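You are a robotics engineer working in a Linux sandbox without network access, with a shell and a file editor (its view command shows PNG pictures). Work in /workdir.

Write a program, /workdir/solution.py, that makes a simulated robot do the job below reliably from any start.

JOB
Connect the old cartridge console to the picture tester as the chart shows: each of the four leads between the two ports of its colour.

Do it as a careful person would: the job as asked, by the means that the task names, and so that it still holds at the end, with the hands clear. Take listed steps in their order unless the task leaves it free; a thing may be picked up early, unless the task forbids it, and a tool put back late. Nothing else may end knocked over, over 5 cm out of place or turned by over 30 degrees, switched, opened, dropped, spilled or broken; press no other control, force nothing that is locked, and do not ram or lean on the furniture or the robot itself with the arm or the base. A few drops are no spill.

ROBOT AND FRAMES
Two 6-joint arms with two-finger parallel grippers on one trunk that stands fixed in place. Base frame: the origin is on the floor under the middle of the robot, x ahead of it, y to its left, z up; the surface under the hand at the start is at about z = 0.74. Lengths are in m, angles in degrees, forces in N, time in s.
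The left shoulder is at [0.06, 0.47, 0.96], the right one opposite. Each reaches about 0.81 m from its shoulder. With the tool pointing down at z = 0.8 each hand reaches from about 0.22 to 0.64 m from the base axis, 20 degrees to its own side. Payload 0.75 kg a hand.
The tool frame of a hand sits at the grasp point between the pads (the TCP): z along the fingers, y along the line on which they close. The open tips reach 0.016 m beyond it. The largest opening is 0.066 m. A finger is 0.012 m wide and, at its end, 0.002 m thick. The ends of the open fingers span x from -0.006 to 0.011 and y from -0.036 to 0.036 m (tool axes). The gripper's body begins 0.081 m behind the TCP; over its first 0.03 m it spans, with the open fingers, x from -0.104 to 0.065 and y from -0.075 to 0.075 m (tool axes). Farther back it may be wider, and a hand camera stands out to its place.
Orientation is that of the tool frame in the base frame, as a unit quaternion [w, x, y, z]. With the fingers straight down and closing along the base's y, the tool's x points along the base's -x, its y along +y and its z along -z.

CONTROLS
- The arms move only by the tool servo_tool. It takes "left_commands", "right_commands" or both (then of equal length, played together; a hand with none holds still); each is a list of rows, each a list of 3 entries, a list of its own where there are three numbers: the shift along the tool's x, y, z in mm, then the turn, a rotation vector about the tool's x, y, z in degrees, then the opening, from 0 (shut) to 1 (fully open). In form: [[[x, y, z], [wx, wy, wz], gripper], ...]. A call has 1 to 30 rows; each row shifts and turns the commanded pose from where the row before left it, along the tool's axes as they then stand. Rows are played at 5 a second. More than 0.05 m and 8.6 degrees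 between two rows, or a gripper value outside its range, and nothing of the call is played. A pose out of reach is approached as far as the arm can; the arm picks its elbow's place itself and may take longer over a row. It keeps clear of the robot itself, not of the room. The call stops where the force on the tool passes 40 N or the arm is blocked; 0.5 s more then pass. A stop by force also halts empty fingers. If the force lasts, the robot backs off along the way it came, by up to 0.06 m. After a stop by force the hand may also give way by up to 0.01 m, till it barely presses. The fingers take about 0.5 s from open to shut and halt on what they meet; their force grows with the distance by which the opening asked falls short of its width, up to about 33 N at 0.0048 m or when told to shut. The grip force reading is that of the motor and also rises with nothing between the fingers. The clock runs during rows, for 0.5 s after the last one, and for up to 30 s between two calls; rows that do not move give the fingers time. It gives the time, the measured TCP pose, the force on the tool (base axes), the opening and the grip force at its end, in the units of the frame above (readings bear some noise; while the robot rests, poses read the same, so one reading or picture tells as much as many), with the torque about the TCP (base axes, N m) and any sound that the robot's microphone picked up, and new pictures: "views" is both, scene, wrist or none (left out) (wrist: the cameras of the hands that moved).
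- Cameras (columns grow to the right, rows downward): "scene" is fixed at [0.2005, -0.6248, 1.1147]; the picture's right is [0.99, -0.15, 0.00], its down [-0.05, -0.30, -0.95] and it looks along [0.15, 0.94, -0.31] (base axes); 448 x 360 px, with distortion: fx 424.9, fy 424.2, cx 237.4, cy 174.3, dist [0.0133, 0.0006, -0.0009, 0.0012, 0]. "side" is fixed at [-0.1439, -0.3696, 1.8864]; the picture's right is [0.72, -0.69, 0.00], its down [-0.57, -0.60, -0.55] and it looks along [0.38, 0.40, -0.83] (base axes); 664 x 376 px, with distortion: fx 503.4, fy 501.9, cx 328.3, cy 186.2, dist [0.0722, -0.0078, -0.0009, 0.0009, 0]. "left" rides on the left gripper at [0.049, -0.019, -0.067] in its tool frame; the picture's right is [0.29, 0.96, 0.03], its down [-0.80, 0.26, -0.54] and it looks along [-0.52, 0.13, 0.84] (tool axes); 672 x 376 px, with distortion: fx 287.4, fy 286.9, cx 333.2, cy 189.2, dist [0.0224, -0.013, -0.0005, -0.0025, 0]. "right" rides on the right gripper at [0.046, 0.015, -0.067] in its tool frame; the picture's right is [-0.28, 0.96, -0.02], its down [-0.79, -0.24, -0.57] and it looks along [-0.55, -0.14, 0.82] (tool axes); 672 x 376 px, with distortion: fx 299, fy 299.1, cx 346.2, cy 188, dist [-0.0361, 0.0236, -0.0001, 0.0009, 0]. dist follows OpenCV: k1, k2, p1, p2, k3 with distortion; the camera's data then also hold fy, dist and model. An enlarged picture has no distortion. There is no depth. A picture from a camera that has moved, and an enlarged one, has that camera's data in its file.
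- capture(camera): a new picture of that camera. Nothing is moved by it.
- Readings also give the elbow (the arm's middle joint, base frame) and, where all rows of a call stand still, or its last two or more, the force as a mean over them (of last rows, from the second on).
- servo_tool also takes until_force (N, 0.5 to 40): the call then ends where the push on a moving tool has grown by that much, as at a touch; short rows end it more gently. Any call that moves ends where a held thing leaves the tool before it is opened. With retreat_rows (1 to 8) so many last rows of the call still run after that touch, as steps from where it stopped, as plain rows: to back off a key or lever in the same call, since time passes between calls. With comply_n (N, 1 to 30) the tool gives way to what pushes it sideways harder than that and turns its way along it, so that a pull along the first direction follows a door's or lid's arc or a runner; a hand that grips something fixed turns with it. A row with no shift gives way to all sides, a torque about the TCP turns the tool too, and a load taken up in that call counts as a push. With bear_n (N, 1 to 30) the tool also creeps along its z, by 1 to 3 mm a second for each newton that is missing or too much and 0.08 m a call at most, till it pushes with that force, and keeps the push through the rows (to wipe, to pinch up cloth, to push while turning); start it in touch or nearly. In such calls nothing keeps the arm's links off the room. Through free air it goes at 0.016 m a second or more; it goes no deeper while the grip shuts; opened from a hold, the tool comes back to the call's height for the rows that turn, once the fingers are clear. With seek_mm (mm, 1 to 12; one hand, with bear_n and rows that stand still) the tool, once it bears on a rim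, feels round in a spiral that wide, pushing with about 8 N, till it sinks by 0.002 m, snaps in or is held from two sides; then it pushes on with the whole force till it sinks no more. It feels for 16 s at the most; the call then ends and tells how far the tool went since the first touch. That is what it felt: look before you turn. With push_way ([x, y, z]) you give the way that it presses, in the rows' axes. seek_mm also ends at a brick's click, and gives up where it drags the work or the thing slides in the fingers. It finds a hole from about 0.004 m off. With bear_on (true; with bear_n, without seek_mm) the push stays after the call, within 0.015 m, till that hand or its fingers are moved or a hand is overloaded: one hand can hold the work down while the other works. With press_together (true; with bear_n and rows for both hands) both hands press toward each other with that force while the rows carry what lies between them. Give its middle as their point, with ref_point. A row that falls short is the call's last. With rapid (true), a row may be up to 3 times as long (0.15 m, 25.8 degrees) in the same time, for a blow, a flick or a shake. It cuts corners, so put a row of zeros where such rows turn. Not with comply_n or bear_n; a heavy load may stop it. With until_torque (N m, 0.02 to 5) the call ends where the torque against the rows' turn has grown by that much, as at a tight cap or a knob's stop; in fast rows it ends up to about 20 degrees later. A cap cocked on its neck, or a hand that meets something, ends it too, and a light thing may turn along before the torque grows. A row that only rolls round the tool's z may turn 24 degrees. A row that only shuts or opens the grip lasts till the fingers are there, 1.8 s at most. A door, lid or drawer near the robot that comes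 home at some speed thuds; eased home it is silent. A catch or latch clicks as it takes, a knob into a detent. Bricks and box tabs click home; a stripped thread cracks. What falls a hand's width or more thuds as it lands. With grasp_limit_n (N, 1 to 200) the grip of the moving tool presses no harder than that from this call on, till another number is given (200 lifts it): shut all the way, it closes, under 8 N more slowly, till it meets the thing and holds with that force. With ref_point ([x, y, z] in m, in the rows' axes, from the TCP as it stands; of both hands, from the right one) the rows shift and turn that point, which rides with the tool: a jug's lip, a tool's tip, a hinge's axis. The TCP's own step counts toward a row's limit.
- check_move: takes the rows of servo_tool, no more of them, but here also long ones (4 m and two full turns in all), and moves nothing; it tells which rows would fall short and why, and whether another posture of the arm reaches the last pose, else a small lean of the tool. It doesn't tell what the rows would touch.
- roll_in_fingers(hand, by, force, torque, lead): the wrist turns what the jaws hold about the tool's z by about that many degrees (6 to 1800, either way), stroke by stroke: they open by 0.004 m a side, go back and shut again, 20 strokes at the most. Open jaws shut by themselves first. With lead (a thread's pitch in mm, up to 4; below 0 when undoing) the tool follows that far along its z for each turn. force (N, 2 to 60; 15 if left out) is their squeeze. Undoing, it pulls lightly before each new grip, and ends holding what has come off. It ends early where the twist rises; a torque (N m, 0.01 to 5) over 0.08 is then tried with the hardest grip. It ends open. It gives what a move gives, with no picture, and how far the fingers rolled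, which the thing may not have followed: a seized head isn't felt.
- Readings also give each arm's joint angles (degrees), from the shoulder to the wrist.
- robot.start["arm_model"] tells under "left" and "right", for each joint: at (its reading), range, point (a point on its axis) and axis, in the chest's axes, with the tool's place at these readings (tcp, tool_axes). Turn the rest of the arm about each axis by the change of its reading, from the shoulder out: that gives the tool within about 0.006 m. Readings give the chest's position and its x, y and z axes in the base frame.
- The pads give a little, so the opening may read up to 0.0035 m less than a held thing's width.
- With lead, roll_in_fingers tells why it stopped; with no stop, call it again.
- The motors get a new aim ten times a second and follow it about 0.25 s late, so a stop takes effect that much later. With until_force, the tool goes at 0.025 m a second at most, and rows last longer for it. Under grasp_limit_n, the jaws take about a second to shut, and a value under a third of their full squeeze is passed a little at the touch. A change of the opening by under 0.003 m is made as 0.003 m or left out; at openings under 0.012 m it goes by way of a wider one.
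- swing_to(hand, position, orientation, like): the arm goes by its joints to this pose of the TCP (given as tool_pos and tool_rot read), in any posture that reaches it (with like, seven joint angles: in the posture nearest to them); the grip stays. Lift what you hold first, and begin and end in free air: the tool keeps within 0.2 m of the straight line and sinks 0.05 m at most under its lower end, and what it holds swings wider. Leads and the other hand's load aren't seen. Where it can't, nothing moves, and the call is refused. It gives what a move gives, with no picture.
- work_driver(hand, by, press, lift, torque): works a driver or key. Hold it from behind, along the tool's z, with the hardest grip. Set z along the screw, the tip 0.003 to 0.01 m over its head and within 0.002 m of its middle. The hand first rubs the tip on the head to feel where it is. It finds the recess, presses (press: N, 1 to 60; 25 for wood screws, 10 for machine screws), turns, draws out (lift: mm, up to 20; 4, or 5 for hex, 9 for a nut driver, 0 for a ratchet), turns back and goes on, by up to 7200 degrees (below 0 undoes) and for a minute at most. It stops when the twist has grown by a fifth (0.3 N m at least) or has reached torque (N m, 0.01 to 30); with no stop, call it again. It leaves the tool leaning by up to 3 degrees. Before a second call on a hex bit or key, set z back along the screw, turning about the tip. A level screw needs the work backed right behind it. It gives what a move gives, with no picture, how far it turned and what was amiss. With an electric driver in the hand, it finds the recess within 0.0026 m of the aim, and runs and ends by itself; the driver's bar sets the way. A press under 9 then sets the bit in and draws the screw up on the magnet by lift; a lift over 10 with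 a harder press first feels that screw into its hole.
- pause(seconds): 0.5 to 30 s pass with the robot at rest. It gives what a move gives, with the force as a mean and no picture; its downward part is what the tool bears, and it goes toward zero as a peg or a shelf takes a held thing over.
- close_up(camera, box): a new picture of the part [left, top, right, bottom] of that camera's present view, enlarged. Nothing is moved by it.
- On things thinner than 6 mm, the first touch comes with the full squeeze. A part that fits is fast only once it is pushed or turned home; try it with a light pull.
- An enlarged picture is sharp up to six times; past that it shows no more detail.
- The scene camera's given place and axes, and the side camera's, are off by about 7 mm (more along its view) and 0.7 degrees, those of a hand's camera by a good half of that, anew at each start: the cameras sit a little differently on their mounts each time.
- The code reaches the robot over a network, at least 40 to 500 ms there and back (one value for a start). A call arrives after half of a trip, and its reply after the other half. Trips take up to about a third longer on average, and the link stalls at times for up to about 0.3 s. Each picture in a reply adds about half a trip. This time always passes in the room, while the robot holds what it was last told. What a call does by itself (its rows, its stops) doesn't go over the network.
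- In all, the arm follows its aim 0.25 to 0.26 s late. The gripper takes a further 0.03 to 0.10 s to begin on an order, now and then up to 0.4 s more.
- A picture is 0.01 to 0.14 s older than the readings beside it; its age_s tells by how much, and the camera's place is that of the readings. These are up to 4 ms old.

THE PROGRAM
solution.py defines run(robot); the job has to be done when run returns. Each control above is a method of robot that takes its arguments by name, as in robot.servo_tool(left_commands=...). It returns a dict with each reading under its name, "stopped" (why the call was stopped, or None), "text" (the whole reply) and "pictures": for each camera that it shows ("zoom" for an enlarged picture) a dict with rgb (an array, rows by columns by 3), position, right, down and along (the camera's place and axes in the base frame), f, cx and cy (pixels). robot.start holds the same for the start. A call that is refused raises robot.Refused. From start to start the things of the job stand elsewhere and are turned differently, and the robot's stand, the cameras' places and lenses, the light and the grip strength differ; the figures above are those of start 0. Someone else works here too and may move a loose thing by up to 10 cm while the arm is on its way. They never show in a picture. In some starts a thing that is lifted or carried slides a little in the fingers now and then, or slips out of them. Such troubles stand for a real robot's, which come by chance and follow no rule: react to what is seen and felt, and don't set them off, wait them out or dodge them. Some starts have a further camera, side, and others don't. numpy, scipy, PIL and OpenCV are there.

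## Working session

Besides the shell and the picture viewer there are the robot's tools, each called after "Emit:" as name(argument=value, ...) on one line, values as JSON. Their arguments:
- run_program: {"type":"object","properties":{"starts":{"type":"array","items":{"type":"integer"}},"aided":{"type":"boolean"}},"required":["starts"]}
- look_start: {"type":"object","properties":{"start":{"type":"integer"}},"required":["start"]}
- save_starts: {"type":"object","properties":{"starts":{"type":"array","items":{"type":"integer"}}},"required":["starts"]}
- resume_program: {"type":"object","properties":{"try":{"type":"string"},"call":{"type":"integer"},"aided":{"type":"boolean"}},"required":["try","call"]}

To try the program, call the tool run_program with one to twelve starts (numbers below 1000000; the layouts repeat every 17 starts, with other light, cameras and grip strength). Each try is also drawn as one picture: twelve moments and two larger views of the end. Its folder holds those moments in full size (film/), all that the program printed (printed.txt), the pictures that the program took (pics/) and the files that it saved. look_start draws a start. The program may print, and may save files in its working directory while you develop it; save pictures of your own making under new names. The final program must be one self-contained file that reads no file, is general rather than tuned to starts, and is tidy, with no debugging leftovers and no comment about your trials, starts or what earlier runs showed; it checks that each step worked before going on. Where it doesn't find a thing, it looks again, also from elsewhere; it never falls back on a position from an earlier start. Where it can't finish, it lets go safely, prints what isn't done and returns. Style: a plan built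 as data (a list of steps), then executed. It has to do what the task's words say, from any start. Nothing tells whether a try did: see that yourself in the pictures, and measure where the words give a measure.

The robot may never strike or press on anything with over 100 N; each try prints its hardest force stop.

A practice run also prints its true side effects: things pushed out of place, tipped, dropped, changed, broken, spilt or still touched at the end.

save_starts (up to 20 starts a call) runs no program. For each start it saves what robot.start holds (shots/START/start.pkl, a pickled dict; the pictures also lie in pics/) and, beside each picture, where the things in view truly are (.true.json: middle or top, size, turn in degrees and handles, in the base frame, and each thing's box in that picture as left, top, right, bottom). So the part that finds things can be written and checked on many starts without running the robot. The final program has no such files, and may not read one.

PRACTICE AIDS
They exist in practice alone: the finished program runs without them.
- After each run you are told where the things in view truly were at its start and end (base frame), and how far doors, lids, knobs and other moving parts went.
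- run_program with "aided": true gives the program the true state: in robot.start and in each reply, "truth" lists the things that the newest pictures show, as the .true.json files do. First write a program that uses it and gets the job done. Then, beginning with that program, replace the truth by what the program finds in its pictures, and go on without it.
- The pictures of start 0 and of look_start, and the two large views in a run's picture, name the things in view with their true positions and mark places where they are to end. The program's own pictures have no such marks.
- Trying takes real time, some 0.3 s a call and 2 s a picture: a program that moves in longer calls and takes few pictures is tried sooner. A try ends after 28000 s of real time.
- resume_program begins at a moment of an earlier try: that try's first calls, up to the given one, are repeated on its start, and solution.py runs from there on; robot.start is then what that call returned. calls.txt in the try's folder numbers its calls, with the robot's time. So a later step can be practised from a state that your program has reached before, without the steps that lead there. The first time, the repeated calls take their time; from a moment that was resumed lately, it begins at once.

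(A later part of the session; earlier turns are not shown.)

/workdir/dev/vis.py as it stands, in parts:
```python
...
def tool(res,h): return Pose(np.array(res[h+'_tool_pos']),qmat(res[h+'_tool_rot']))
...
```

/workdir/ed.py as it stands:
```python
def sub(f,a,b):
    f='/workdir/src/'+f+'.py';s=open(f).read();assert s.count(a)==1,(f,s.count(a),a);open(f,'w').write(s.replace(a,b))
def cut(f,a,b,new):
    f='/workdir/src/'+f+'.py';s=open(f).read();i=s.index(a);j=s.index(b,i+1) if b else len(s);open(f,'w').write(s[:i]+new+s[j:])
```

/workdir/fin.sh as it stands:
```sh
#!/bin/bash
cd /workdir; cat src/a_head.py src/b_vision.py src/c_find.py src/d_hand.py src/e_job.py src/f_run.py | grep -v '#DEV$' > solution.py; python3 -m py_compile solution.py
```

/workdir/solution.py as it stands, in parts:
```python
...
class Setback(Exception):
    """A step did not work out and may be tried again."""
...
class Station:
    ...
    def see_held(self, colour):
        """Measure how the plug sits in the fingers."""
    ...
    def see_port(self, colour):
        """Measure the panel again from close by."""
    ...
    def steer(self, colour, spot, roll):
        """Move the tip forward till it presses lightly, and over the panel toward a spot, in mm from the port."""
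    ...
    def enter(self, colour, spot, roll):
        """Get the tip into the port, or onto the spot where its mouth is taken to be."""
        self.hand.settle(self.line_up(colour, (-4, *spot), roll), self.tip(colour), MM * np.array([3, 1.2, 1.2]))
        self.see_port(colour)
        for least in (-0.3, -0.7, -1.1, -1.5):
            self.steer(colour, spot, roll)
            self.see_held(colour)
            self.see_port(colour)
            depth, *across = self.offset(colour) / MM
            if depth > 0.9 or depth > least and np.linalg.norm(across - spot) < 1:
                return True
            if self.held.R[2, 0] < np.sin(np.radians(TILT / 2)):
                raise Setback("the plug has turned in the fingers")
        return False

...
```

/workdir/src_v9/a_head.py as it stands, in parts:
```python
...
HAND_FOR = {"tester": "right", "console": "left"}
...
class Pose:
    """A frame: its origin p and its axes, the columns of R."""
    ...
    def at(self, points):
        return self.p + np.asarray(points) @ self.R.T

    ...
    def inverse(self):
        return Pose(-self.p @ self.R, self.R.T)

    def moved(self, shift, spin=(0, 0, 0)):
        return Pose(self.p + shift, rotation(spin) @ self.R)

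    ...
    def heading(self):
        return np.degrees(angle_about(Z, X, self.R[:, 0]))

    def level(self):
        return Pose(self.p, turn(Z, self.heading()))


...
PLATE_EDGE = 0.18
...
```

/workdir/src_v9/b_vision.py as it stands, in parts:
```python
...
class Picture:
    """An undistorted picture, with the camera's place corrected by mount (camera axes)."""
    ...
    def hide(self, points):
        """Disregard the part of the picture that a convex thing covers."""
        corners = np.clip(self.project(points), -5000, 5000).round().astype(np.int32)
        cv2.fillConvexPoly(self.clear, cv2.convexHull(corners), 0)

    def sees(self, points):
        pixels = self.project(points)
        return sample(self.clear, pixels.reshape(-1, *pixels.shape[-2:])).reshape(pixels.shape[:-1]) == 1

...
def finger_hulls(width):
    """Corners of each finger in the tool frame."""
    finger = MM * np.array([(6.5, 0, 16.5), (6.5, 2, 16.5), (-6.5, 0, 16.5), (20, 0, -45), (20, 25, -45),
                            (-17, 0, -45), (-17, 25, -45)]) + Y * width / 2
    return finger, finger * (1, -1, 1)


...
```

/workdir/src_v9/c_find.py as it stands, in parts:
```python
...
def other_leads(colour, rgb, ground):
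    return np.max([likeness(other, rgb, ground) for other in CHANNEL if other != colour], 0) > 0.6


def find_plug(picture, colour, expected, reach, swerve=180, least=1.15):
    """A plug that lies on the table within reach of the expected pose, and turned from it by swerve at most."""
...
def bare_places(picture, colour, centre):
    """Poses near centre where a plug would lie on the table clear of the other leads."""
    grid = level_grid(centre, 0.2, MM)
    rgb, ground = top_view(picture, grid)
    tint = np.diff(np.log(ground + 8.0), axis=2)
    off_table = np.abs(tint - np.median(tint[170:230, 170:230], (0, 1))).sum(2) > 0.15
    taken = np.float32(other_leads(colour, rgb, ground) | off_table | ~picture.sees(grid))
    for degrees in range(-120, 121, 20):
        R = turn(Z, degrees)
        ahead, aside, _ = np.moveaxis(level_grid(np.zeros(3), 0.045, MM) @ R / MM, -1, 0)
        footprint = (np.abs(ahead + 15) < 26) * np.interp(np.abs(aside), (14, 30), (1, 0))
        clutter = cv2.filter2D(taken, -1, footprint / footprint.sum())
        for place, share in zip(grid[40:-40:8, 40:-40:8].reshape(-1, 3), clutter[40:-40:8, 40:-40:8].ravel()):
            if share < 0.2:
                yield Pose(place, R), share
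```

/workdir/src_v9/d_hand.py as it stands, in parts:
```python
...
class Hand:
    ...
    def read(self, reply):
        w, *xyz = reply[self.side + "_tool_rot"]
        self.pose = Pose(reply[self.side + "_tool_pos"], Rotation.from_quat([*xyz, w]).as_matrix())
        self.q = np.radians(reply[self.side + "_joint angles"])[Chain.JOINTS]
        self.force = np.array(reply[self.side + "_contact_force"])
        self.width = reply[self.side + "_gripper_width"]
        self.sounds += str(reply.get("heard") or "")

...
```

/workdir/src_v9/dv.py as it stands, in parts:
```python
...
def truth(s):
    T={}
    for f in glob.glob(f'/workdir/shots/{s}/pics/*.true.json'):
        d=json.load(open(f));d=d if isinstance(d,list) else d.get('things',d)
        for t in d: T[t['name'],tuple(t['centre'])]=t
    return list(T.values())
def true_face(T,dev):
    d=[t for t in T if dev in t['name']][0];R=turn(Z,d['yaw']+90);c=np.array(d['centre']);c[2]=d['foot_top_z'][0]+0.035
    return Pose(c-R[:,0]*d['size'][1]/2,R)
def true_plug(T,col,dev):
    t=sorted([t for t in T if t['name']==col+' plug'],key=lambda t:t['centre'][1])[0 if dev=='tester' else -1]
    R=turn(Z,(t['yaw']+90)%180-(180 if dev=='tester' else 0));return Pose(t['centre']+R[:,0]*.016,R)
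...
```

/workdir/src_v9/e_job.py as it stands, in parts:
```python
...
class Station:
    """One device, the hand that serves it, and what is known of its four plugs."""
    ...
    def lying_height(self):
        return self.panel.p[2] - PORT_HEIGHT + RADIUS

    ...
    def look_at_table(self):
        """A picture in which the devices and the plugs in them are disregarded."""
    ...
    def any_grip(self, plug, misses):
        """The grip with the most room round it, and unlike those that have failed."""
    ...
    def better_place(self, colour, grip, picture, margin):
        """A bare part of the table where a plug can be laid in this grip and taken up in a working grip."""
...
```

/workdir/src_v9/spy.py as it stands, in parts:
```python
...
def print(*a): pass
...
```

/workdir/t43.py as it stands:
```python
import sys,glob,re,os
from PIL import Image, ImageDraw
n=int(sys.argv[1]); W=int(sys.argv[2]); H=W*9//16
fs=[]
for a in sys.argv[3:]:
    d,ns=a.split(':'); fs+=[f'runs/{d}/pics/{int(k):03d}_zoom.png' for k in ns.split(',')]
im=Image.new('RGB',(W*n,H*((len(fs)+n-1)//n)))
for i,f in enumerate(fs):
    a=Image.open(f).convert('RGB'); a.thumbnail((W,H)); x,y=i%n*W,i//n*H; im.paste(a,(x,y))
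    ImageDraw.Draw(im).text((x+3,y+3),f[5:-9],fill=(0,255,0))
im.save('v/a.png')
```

View /workdir/v/a.png

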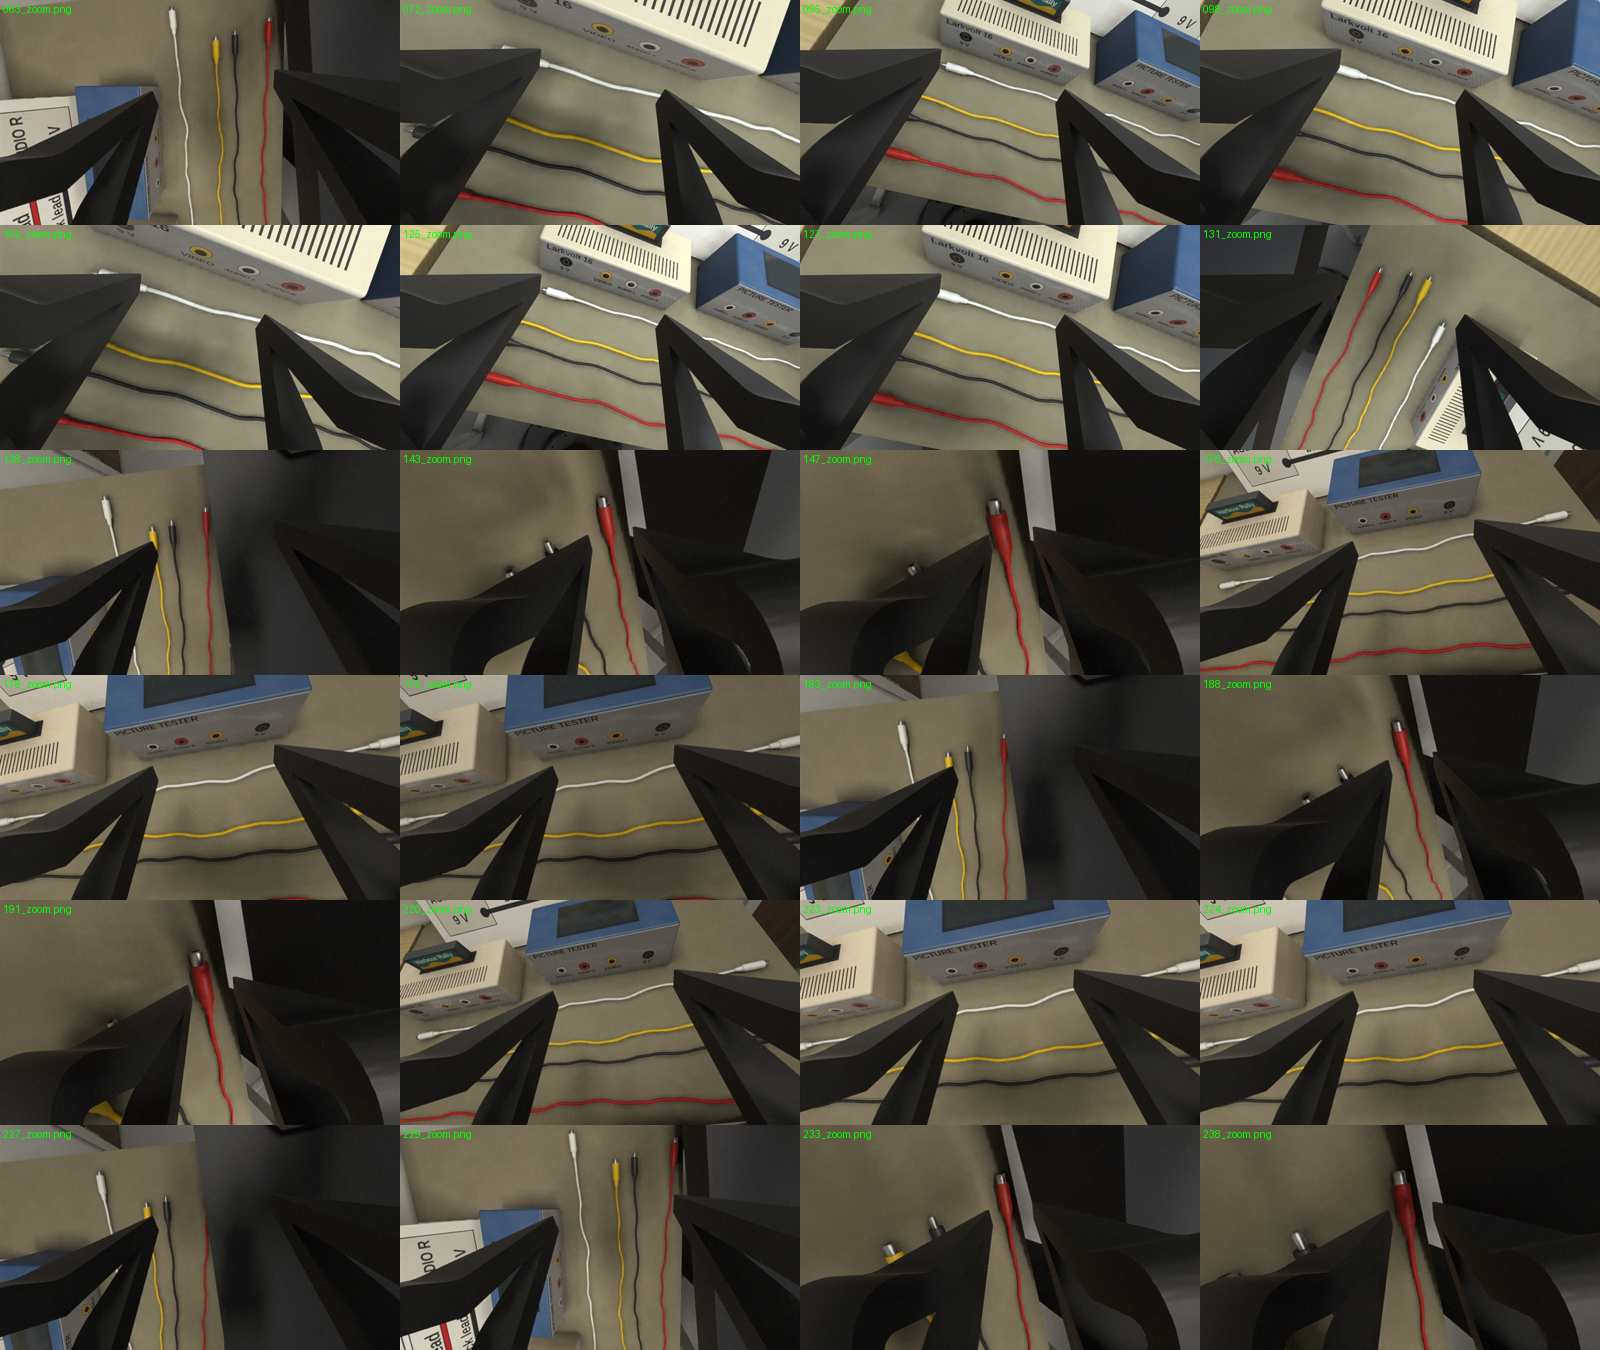

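```bash
cd /workdir && cat > t46.py <<'E'
import pickle,sys,os
os.chdir('/tmp')
exec(''.join(open('/workdir/src/'+f+'.py').read() for f in 'a_head b_vision c_find d_hand e_job dv'.split()))
note=say=lambda *a:None
class R: pass
r=R(); r.start=pickle.load(open('/workdir/shots/9/start.pkl','rb'))
S=[Station(r,d) for d in HAND_FOR]; S[0].other,S[1].other=S[1],S[0]
for st in S: st.panel=true_face(truth(9),st.device)
st=S[0]; st.panel=st.panel.moved(X*.028); S[1].lying['red']=true_plug(truth(9),'red','console')
for f in sorted(glob.glob('/workdir/runs/063_start17009/pics/*_zoom.json'),key=lambda f:int(os.path.basename(f).split('_')[0])):
    j=json.load(open(f))
    if j['position'][1]>-0.15 or j['position'][2]<0.95 or abs(j['right'][0])<.7: continue
    j['rgb']=cv2.imread(f[:-4]+'png')[...,::-1]
    pic=Picture(j,np.zeros(3)); tool=pic.camera@st.hand.view.camera.inverse()
    for h in finger_hulls(.066): pic.hide(tool.at(h))
    st.hand.look=lambda:pic; pic=st.look_at_table()
    plug=find_plug(pic,'red',Pose((.2,-.33,st.lying_height())),.16)
    if not plug: print(os.path.basename(f),'none'); continue
    plug=st.lying['red']=plug.level(); grip=st.any_grip(plug,[]); out=[]
    for b in (1,-1):
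        st.hand.q[4]=b
        try: p=st.better_place('red',grip,pic,.022); out.append((p.p.round(3),round(p.heading())))
        except Setback: out.append(None)
    print(os.path.basename(f),plug.p.round(3),len(list(bare_places(pic,'red',plug.p))),sum(p.p[0]>.24 for p,_ in bare_places(pic,'red',plug.p)),out)
E
python t46.py
```

```text
063_zoom.json [ 0.19  -0.355  0.741] 5433 4060 [(array([ 0.27 , -0.387,  0.741]), -100), (array([ 0.27 , -0.387,  0.741]), -100)]
138_zoom.json [ 0.192 -0.356  0.739] 4748 51 [(array([ 0.248, -0.452,  0.739]), -120), (array([ 0.248, -0.452,  0.739]), -120)]
183_zoom.json [ 0.188 -0.354  0.744] 4860 10 [None, None]
227_zoom.json none
229_zoom.json [ 0.179 -0.353  0.743] 4555 3458 [(array([ 0.275, -0.385,  0.743]), -100), (array([ 0.307, -0.385,  0.743]), -60)]
646_zoom.json [ 0.193 -0.322  0.738] 7914 5441 [(array([ 0.273, -0.37 ,  0.738]), -100), (array([ 0.273, -0.37 ,  0.738]), -100)]
712_zoom.json [ 0.193 -0.322  0.738] 7800 4871 [(array([ 0.289, -0.322,  0.738]), -100), (array([ 0.289, -0.322,  0.738]), -100)]
774_zoom.json none
822_zoom.json none
915_zoom.json [ 0.195 -0.322  0.741] 6079 0 [None, None]
963_zoom.json [ 0.192 -0.322  0.739] 4959 0 [None, None]
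1010_zoom.json [ 0.188 -0.321  0.742] 4932 0 [None, None]
```

```bash
cd /workdir && PYTHONPATH=/workdir python - <<'E'
from ed import *
sub('c_find','''    off_table = np.abs(tint - np.median(tint[170:230, 170:230], (0, 1))).sum(2) > 0.15
    taken = np.float32(other_leads(colour, rgb, ground) | off_table | ~picture.sees(grid))
''','''    in_view = picture.sees(grid) & (grid[..., 0] > PLATE_EDGE + 0.03)
    nearest = np.argsort(np.linalg.norm(grid[in_view] - centre, axis=1))[:6000]
    off_table = np.abs(tint - np.median(tint[in_view][nearest], 0)).sum(2) > 0.15
    taken = np.float32(other_leads(colour, rgb, ground) | off_table | ~in_view)
''')
E
python t46.py; python - <<'E'
import glob,json,os
d='063_start34010'
fs=sorted(glob.glob(f'/workdir/runs/{d}/pics/*_zoom.json'),key=lambda f:int(os.path.basename(f).split('_')[0]))
out=[(int(os.path.basename(f).split('_')[0]),json.load(open(f))['f']) for f in fs]
for i,(a,b,c) in enumerate(zip(out,out[1:],out[2:])):
    if b[0]+1==c[0] and abs(b[1]-c[1])<1 and abs(a[1]-b[1])<1: print('inspect at',a[0],'before:',[o[0] for o in out[max(0,i-12):i]])
E
sed -n 138,168p runs/063_start17009/calls.txt | tr '\n' ';'
```

```text
063_zoom.json [ 0.19  -0.355  0.741] 4587 4163 [(array([ 0.27 , -0.387,  0.741]), -100), (array([ 0.27 , -0.387,  0.741]), -100)]
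138_zoom.json [ 0.192 -0.356  0.739] 3095 2462 [(array([ 0.256, -0.396,  0.739]), -100), (array([ 0.272, -0.388,  0.739]), -100)]
183_zoom.json [ 0.188 -0.354  0.744] 2768 2348 [(array([ 0.26 , -0.394,  0.744]), -100), (array([ 0.268, -0.386,  0.744]), -100)]
227_zoom.json none
229_zoom.json [ 0.179 -0.353  0.743] 4166 3790 [(array([ 0.275, -0.385,  0.743]), -100), (array([ 0.307, -0.385,  0.743]), -60)]
646_zoom.json [ 0.193 -0.322  0.738] 5934 5513 [(array([ 0.273, -0.37 ,  0.738]), -100), (array([ 0.273, -0.37 ,  0.738]), -100)]
712_zoom.json [ 0.193 -0.322  0.738] 5326 4900 [(array([ 0.289, -0.322,  0.738]), -100), (array([ 0.289, -0.322,  0.738]), -100)]
774_zoom.json none
822_zoom.json none
915_zoom.json [ 0.195 -0.322  0.741] 3689 3143 [(array([ 0.243, -0.234,  0.741]), -120), (array([ 0.243, -0.234,  0.741]), -120)]
963_zoom.json [ 0.192 -0.322  0.739] 4200 3396 [(array([ 0.256, -0.338,  0.739]), -100), (array([ 0.256, -0.338,  0.739]), -100)]
1010_zoom.json [ 0.188 -0.321  0.742] 3971 3359 [(array([ 0.252, -0.337,  0.742]), -100), (array([ 0.252, -0.337,  0.742]), -100)]
inspect at 477 before: [430, 431, 439, 440, 442, 443, 445, 446, 452, 453, 455, 456]
inspect at 906 before: [869, 870, 874, 877, 878, 884, 891, 892, 894, 895, 897, 898]
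inspect at 917 before: [877, 878, 884, 891, 892, 894, 895, 897, 898, 906, 909, 910]
138 225.3 s servo_tool;139 226.4 s servo_tool;140 227.3 s servo_tool;141 228.8 s servo_tool;142 230.4 s servo_tool;143 231.7 s swing_to;144 232.9 s swing_to;145 234.4 s swing_to;146 235.9 s swing_to;147 237.4 s swing_to;148 237.6 s close_up;149 243.4 s swing_to;150 243.6 s close_up;151 248.4 s close_up;152 249.9 s swing_to;153 251.4 s swing_to;154 251.6 s close_up;155 253.6 s servo_tool;156 254.9 s swing_to;157 256.2 s swing_to;158 257.5 s servo_tool;159 257.7 s close_up;160 259.2 s servo_tool;161 260.2 s servo_tool;162 260.4 s close_up;163 261.7 s servo_tool;164 262.6 s servo_tool;165 263.5 s servo_tool;166 264.4 s servo_tool;167 265.2 s servo_tool;168 266.1 s servo_tool;
```

```bash
cd /workdir && ./fin.sh; python t43.py 4 352 063_start34010:430,431,440,443,446,452,453,456
```

```text
(no output)
```

View /workdir/v/a.png

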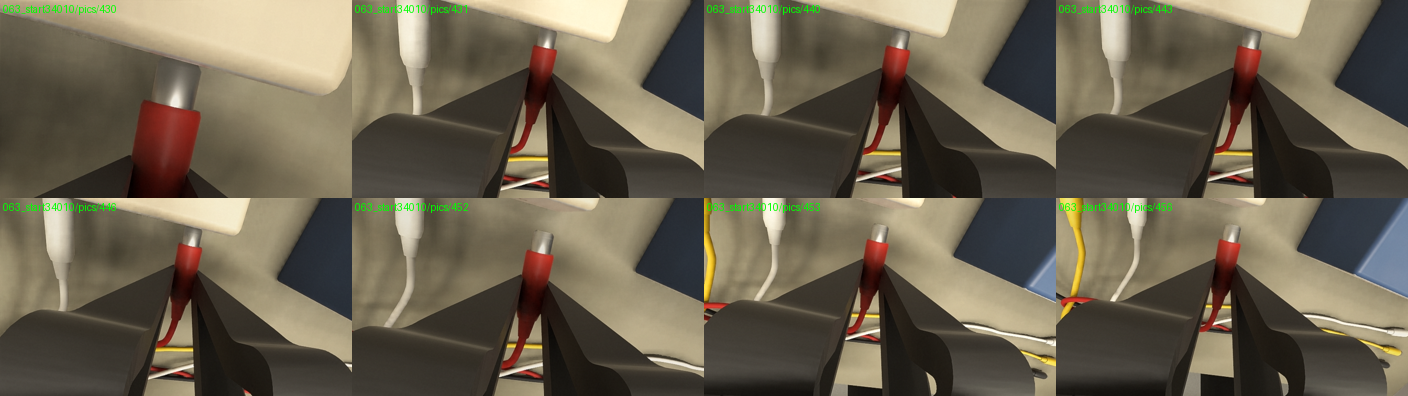

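```bash
cd /workdir && L=$(ls runs/063_start34010/pics/*.png | xargs -n1 basename | cut -d_ -f1 | sort -n | awk '$1>330 && $1<431' | tail -12 | tr '\n' ',' | sed 's/,$//'); echo $L; python t43.py 4 352 063_start34010:$L; python - <<'E'
import glob,re,collections
c=collections.Counter()
for d in glob.glob('/workdir/runs/05[78]_*')+glob.glob('/workdir/runs/062_*'):
    for blk in open(d+'/out.txt').read().split('== ')[1:]:
        s=''.join('.' if float(sh)>.5 and int(n)>22 else 'X' for n,sh in re.findall(r' port d\[.*?\] (\d+) (\S+)',blk))
        c['all']+=bool(s)
        if 'X' in s: print(d[14:],blk.split()[:2],s,'SETBACK' in blk)
print(c)
E
```

```text
383,384,390,391,398,399,404,414,415,423,424,430
058_start37 ['console', 'black'] ....X........ False
Counter({'all': 208})
```

View /workdir/v/a.png

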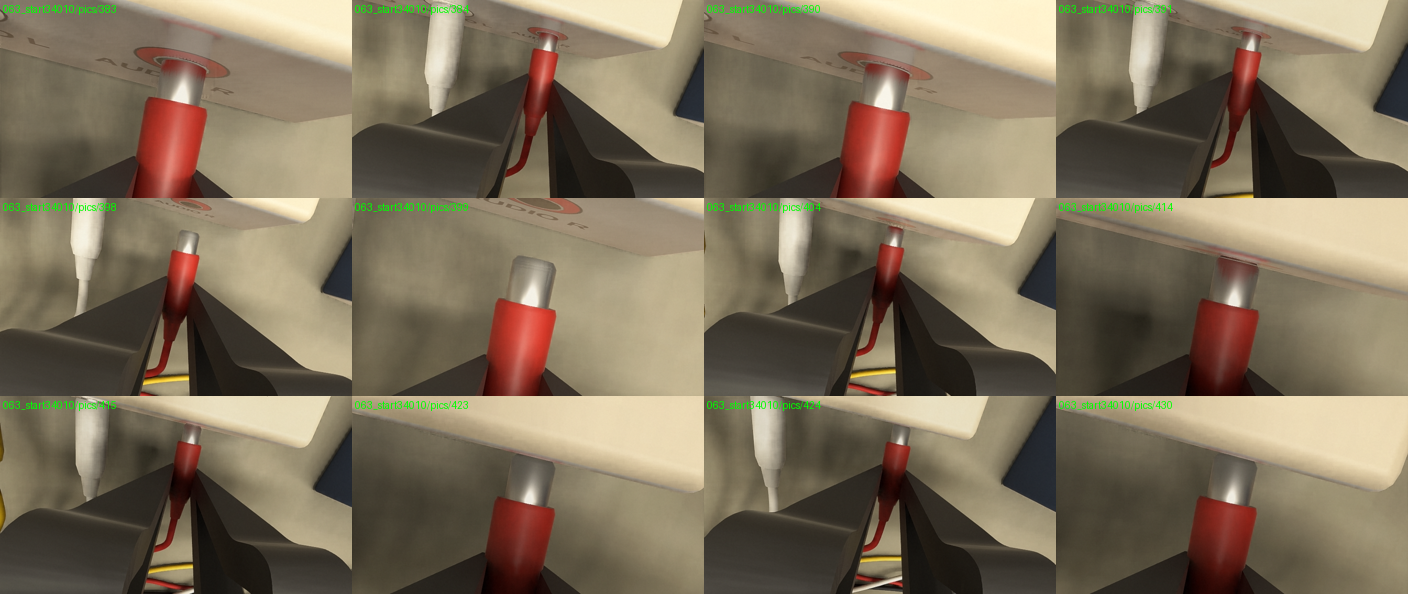

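```bash
cd /workdir && PYTHONPATH=/workdir python - <<'E'
from ed import *
sub('e_job','''            self.steer(colour, spot, roll)
            self.see_held(colour)
            self.see_port(colour)
''','''            self.steer(colour, spot, roll)
            self.see_held(colour)
            if not self.see_port(colour):
                raise Setback("the port is out of sight")
''')
E
./fin.sh; diff solution_v9.py solution.py; awk 'length>120' solution.py; grep -cE "DEV|truth|open\(|pickle|note\(|say\(" solution.py; python -c "
print([s%17 for s in (1709,3409,68009,1700,5102,8507,17012,34016,51003,680010,850008,170006)])"
```

```text
571,572c571,574
<     off_table = np.abs(tint - np.median(tint[170:230, 170:230], (0, 1))).sum(2) > 0.15
<     taken = np.float32(other_leads(colour, rgb, ground) | off_table | ~picture.sees(grid))
---
>     in_view = picture.sees(grid) & (grid[..., 0] > PLATE_EDGE + 0.03)
>     nearest = np.argsort(np.linalg.norm(grid[in_view] - centre, axis=1))[:6000]
>     off_table = np.abs(tint - np.median(tint[in_view][nearest], 0)).sum(2) > 0.15
>     taken = np.float32(other_leads(colour, rgb, ground) | off_table | ~in_view)
1096c1098,1099
<             self.see_port(colour)
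---
>             if not self.see_port(colour):
>                 raise Setback("the port is out of sight")
0
[9, 9, 9, 0, 2, 7, 12, 16, 3, 10, 8, 6]
```

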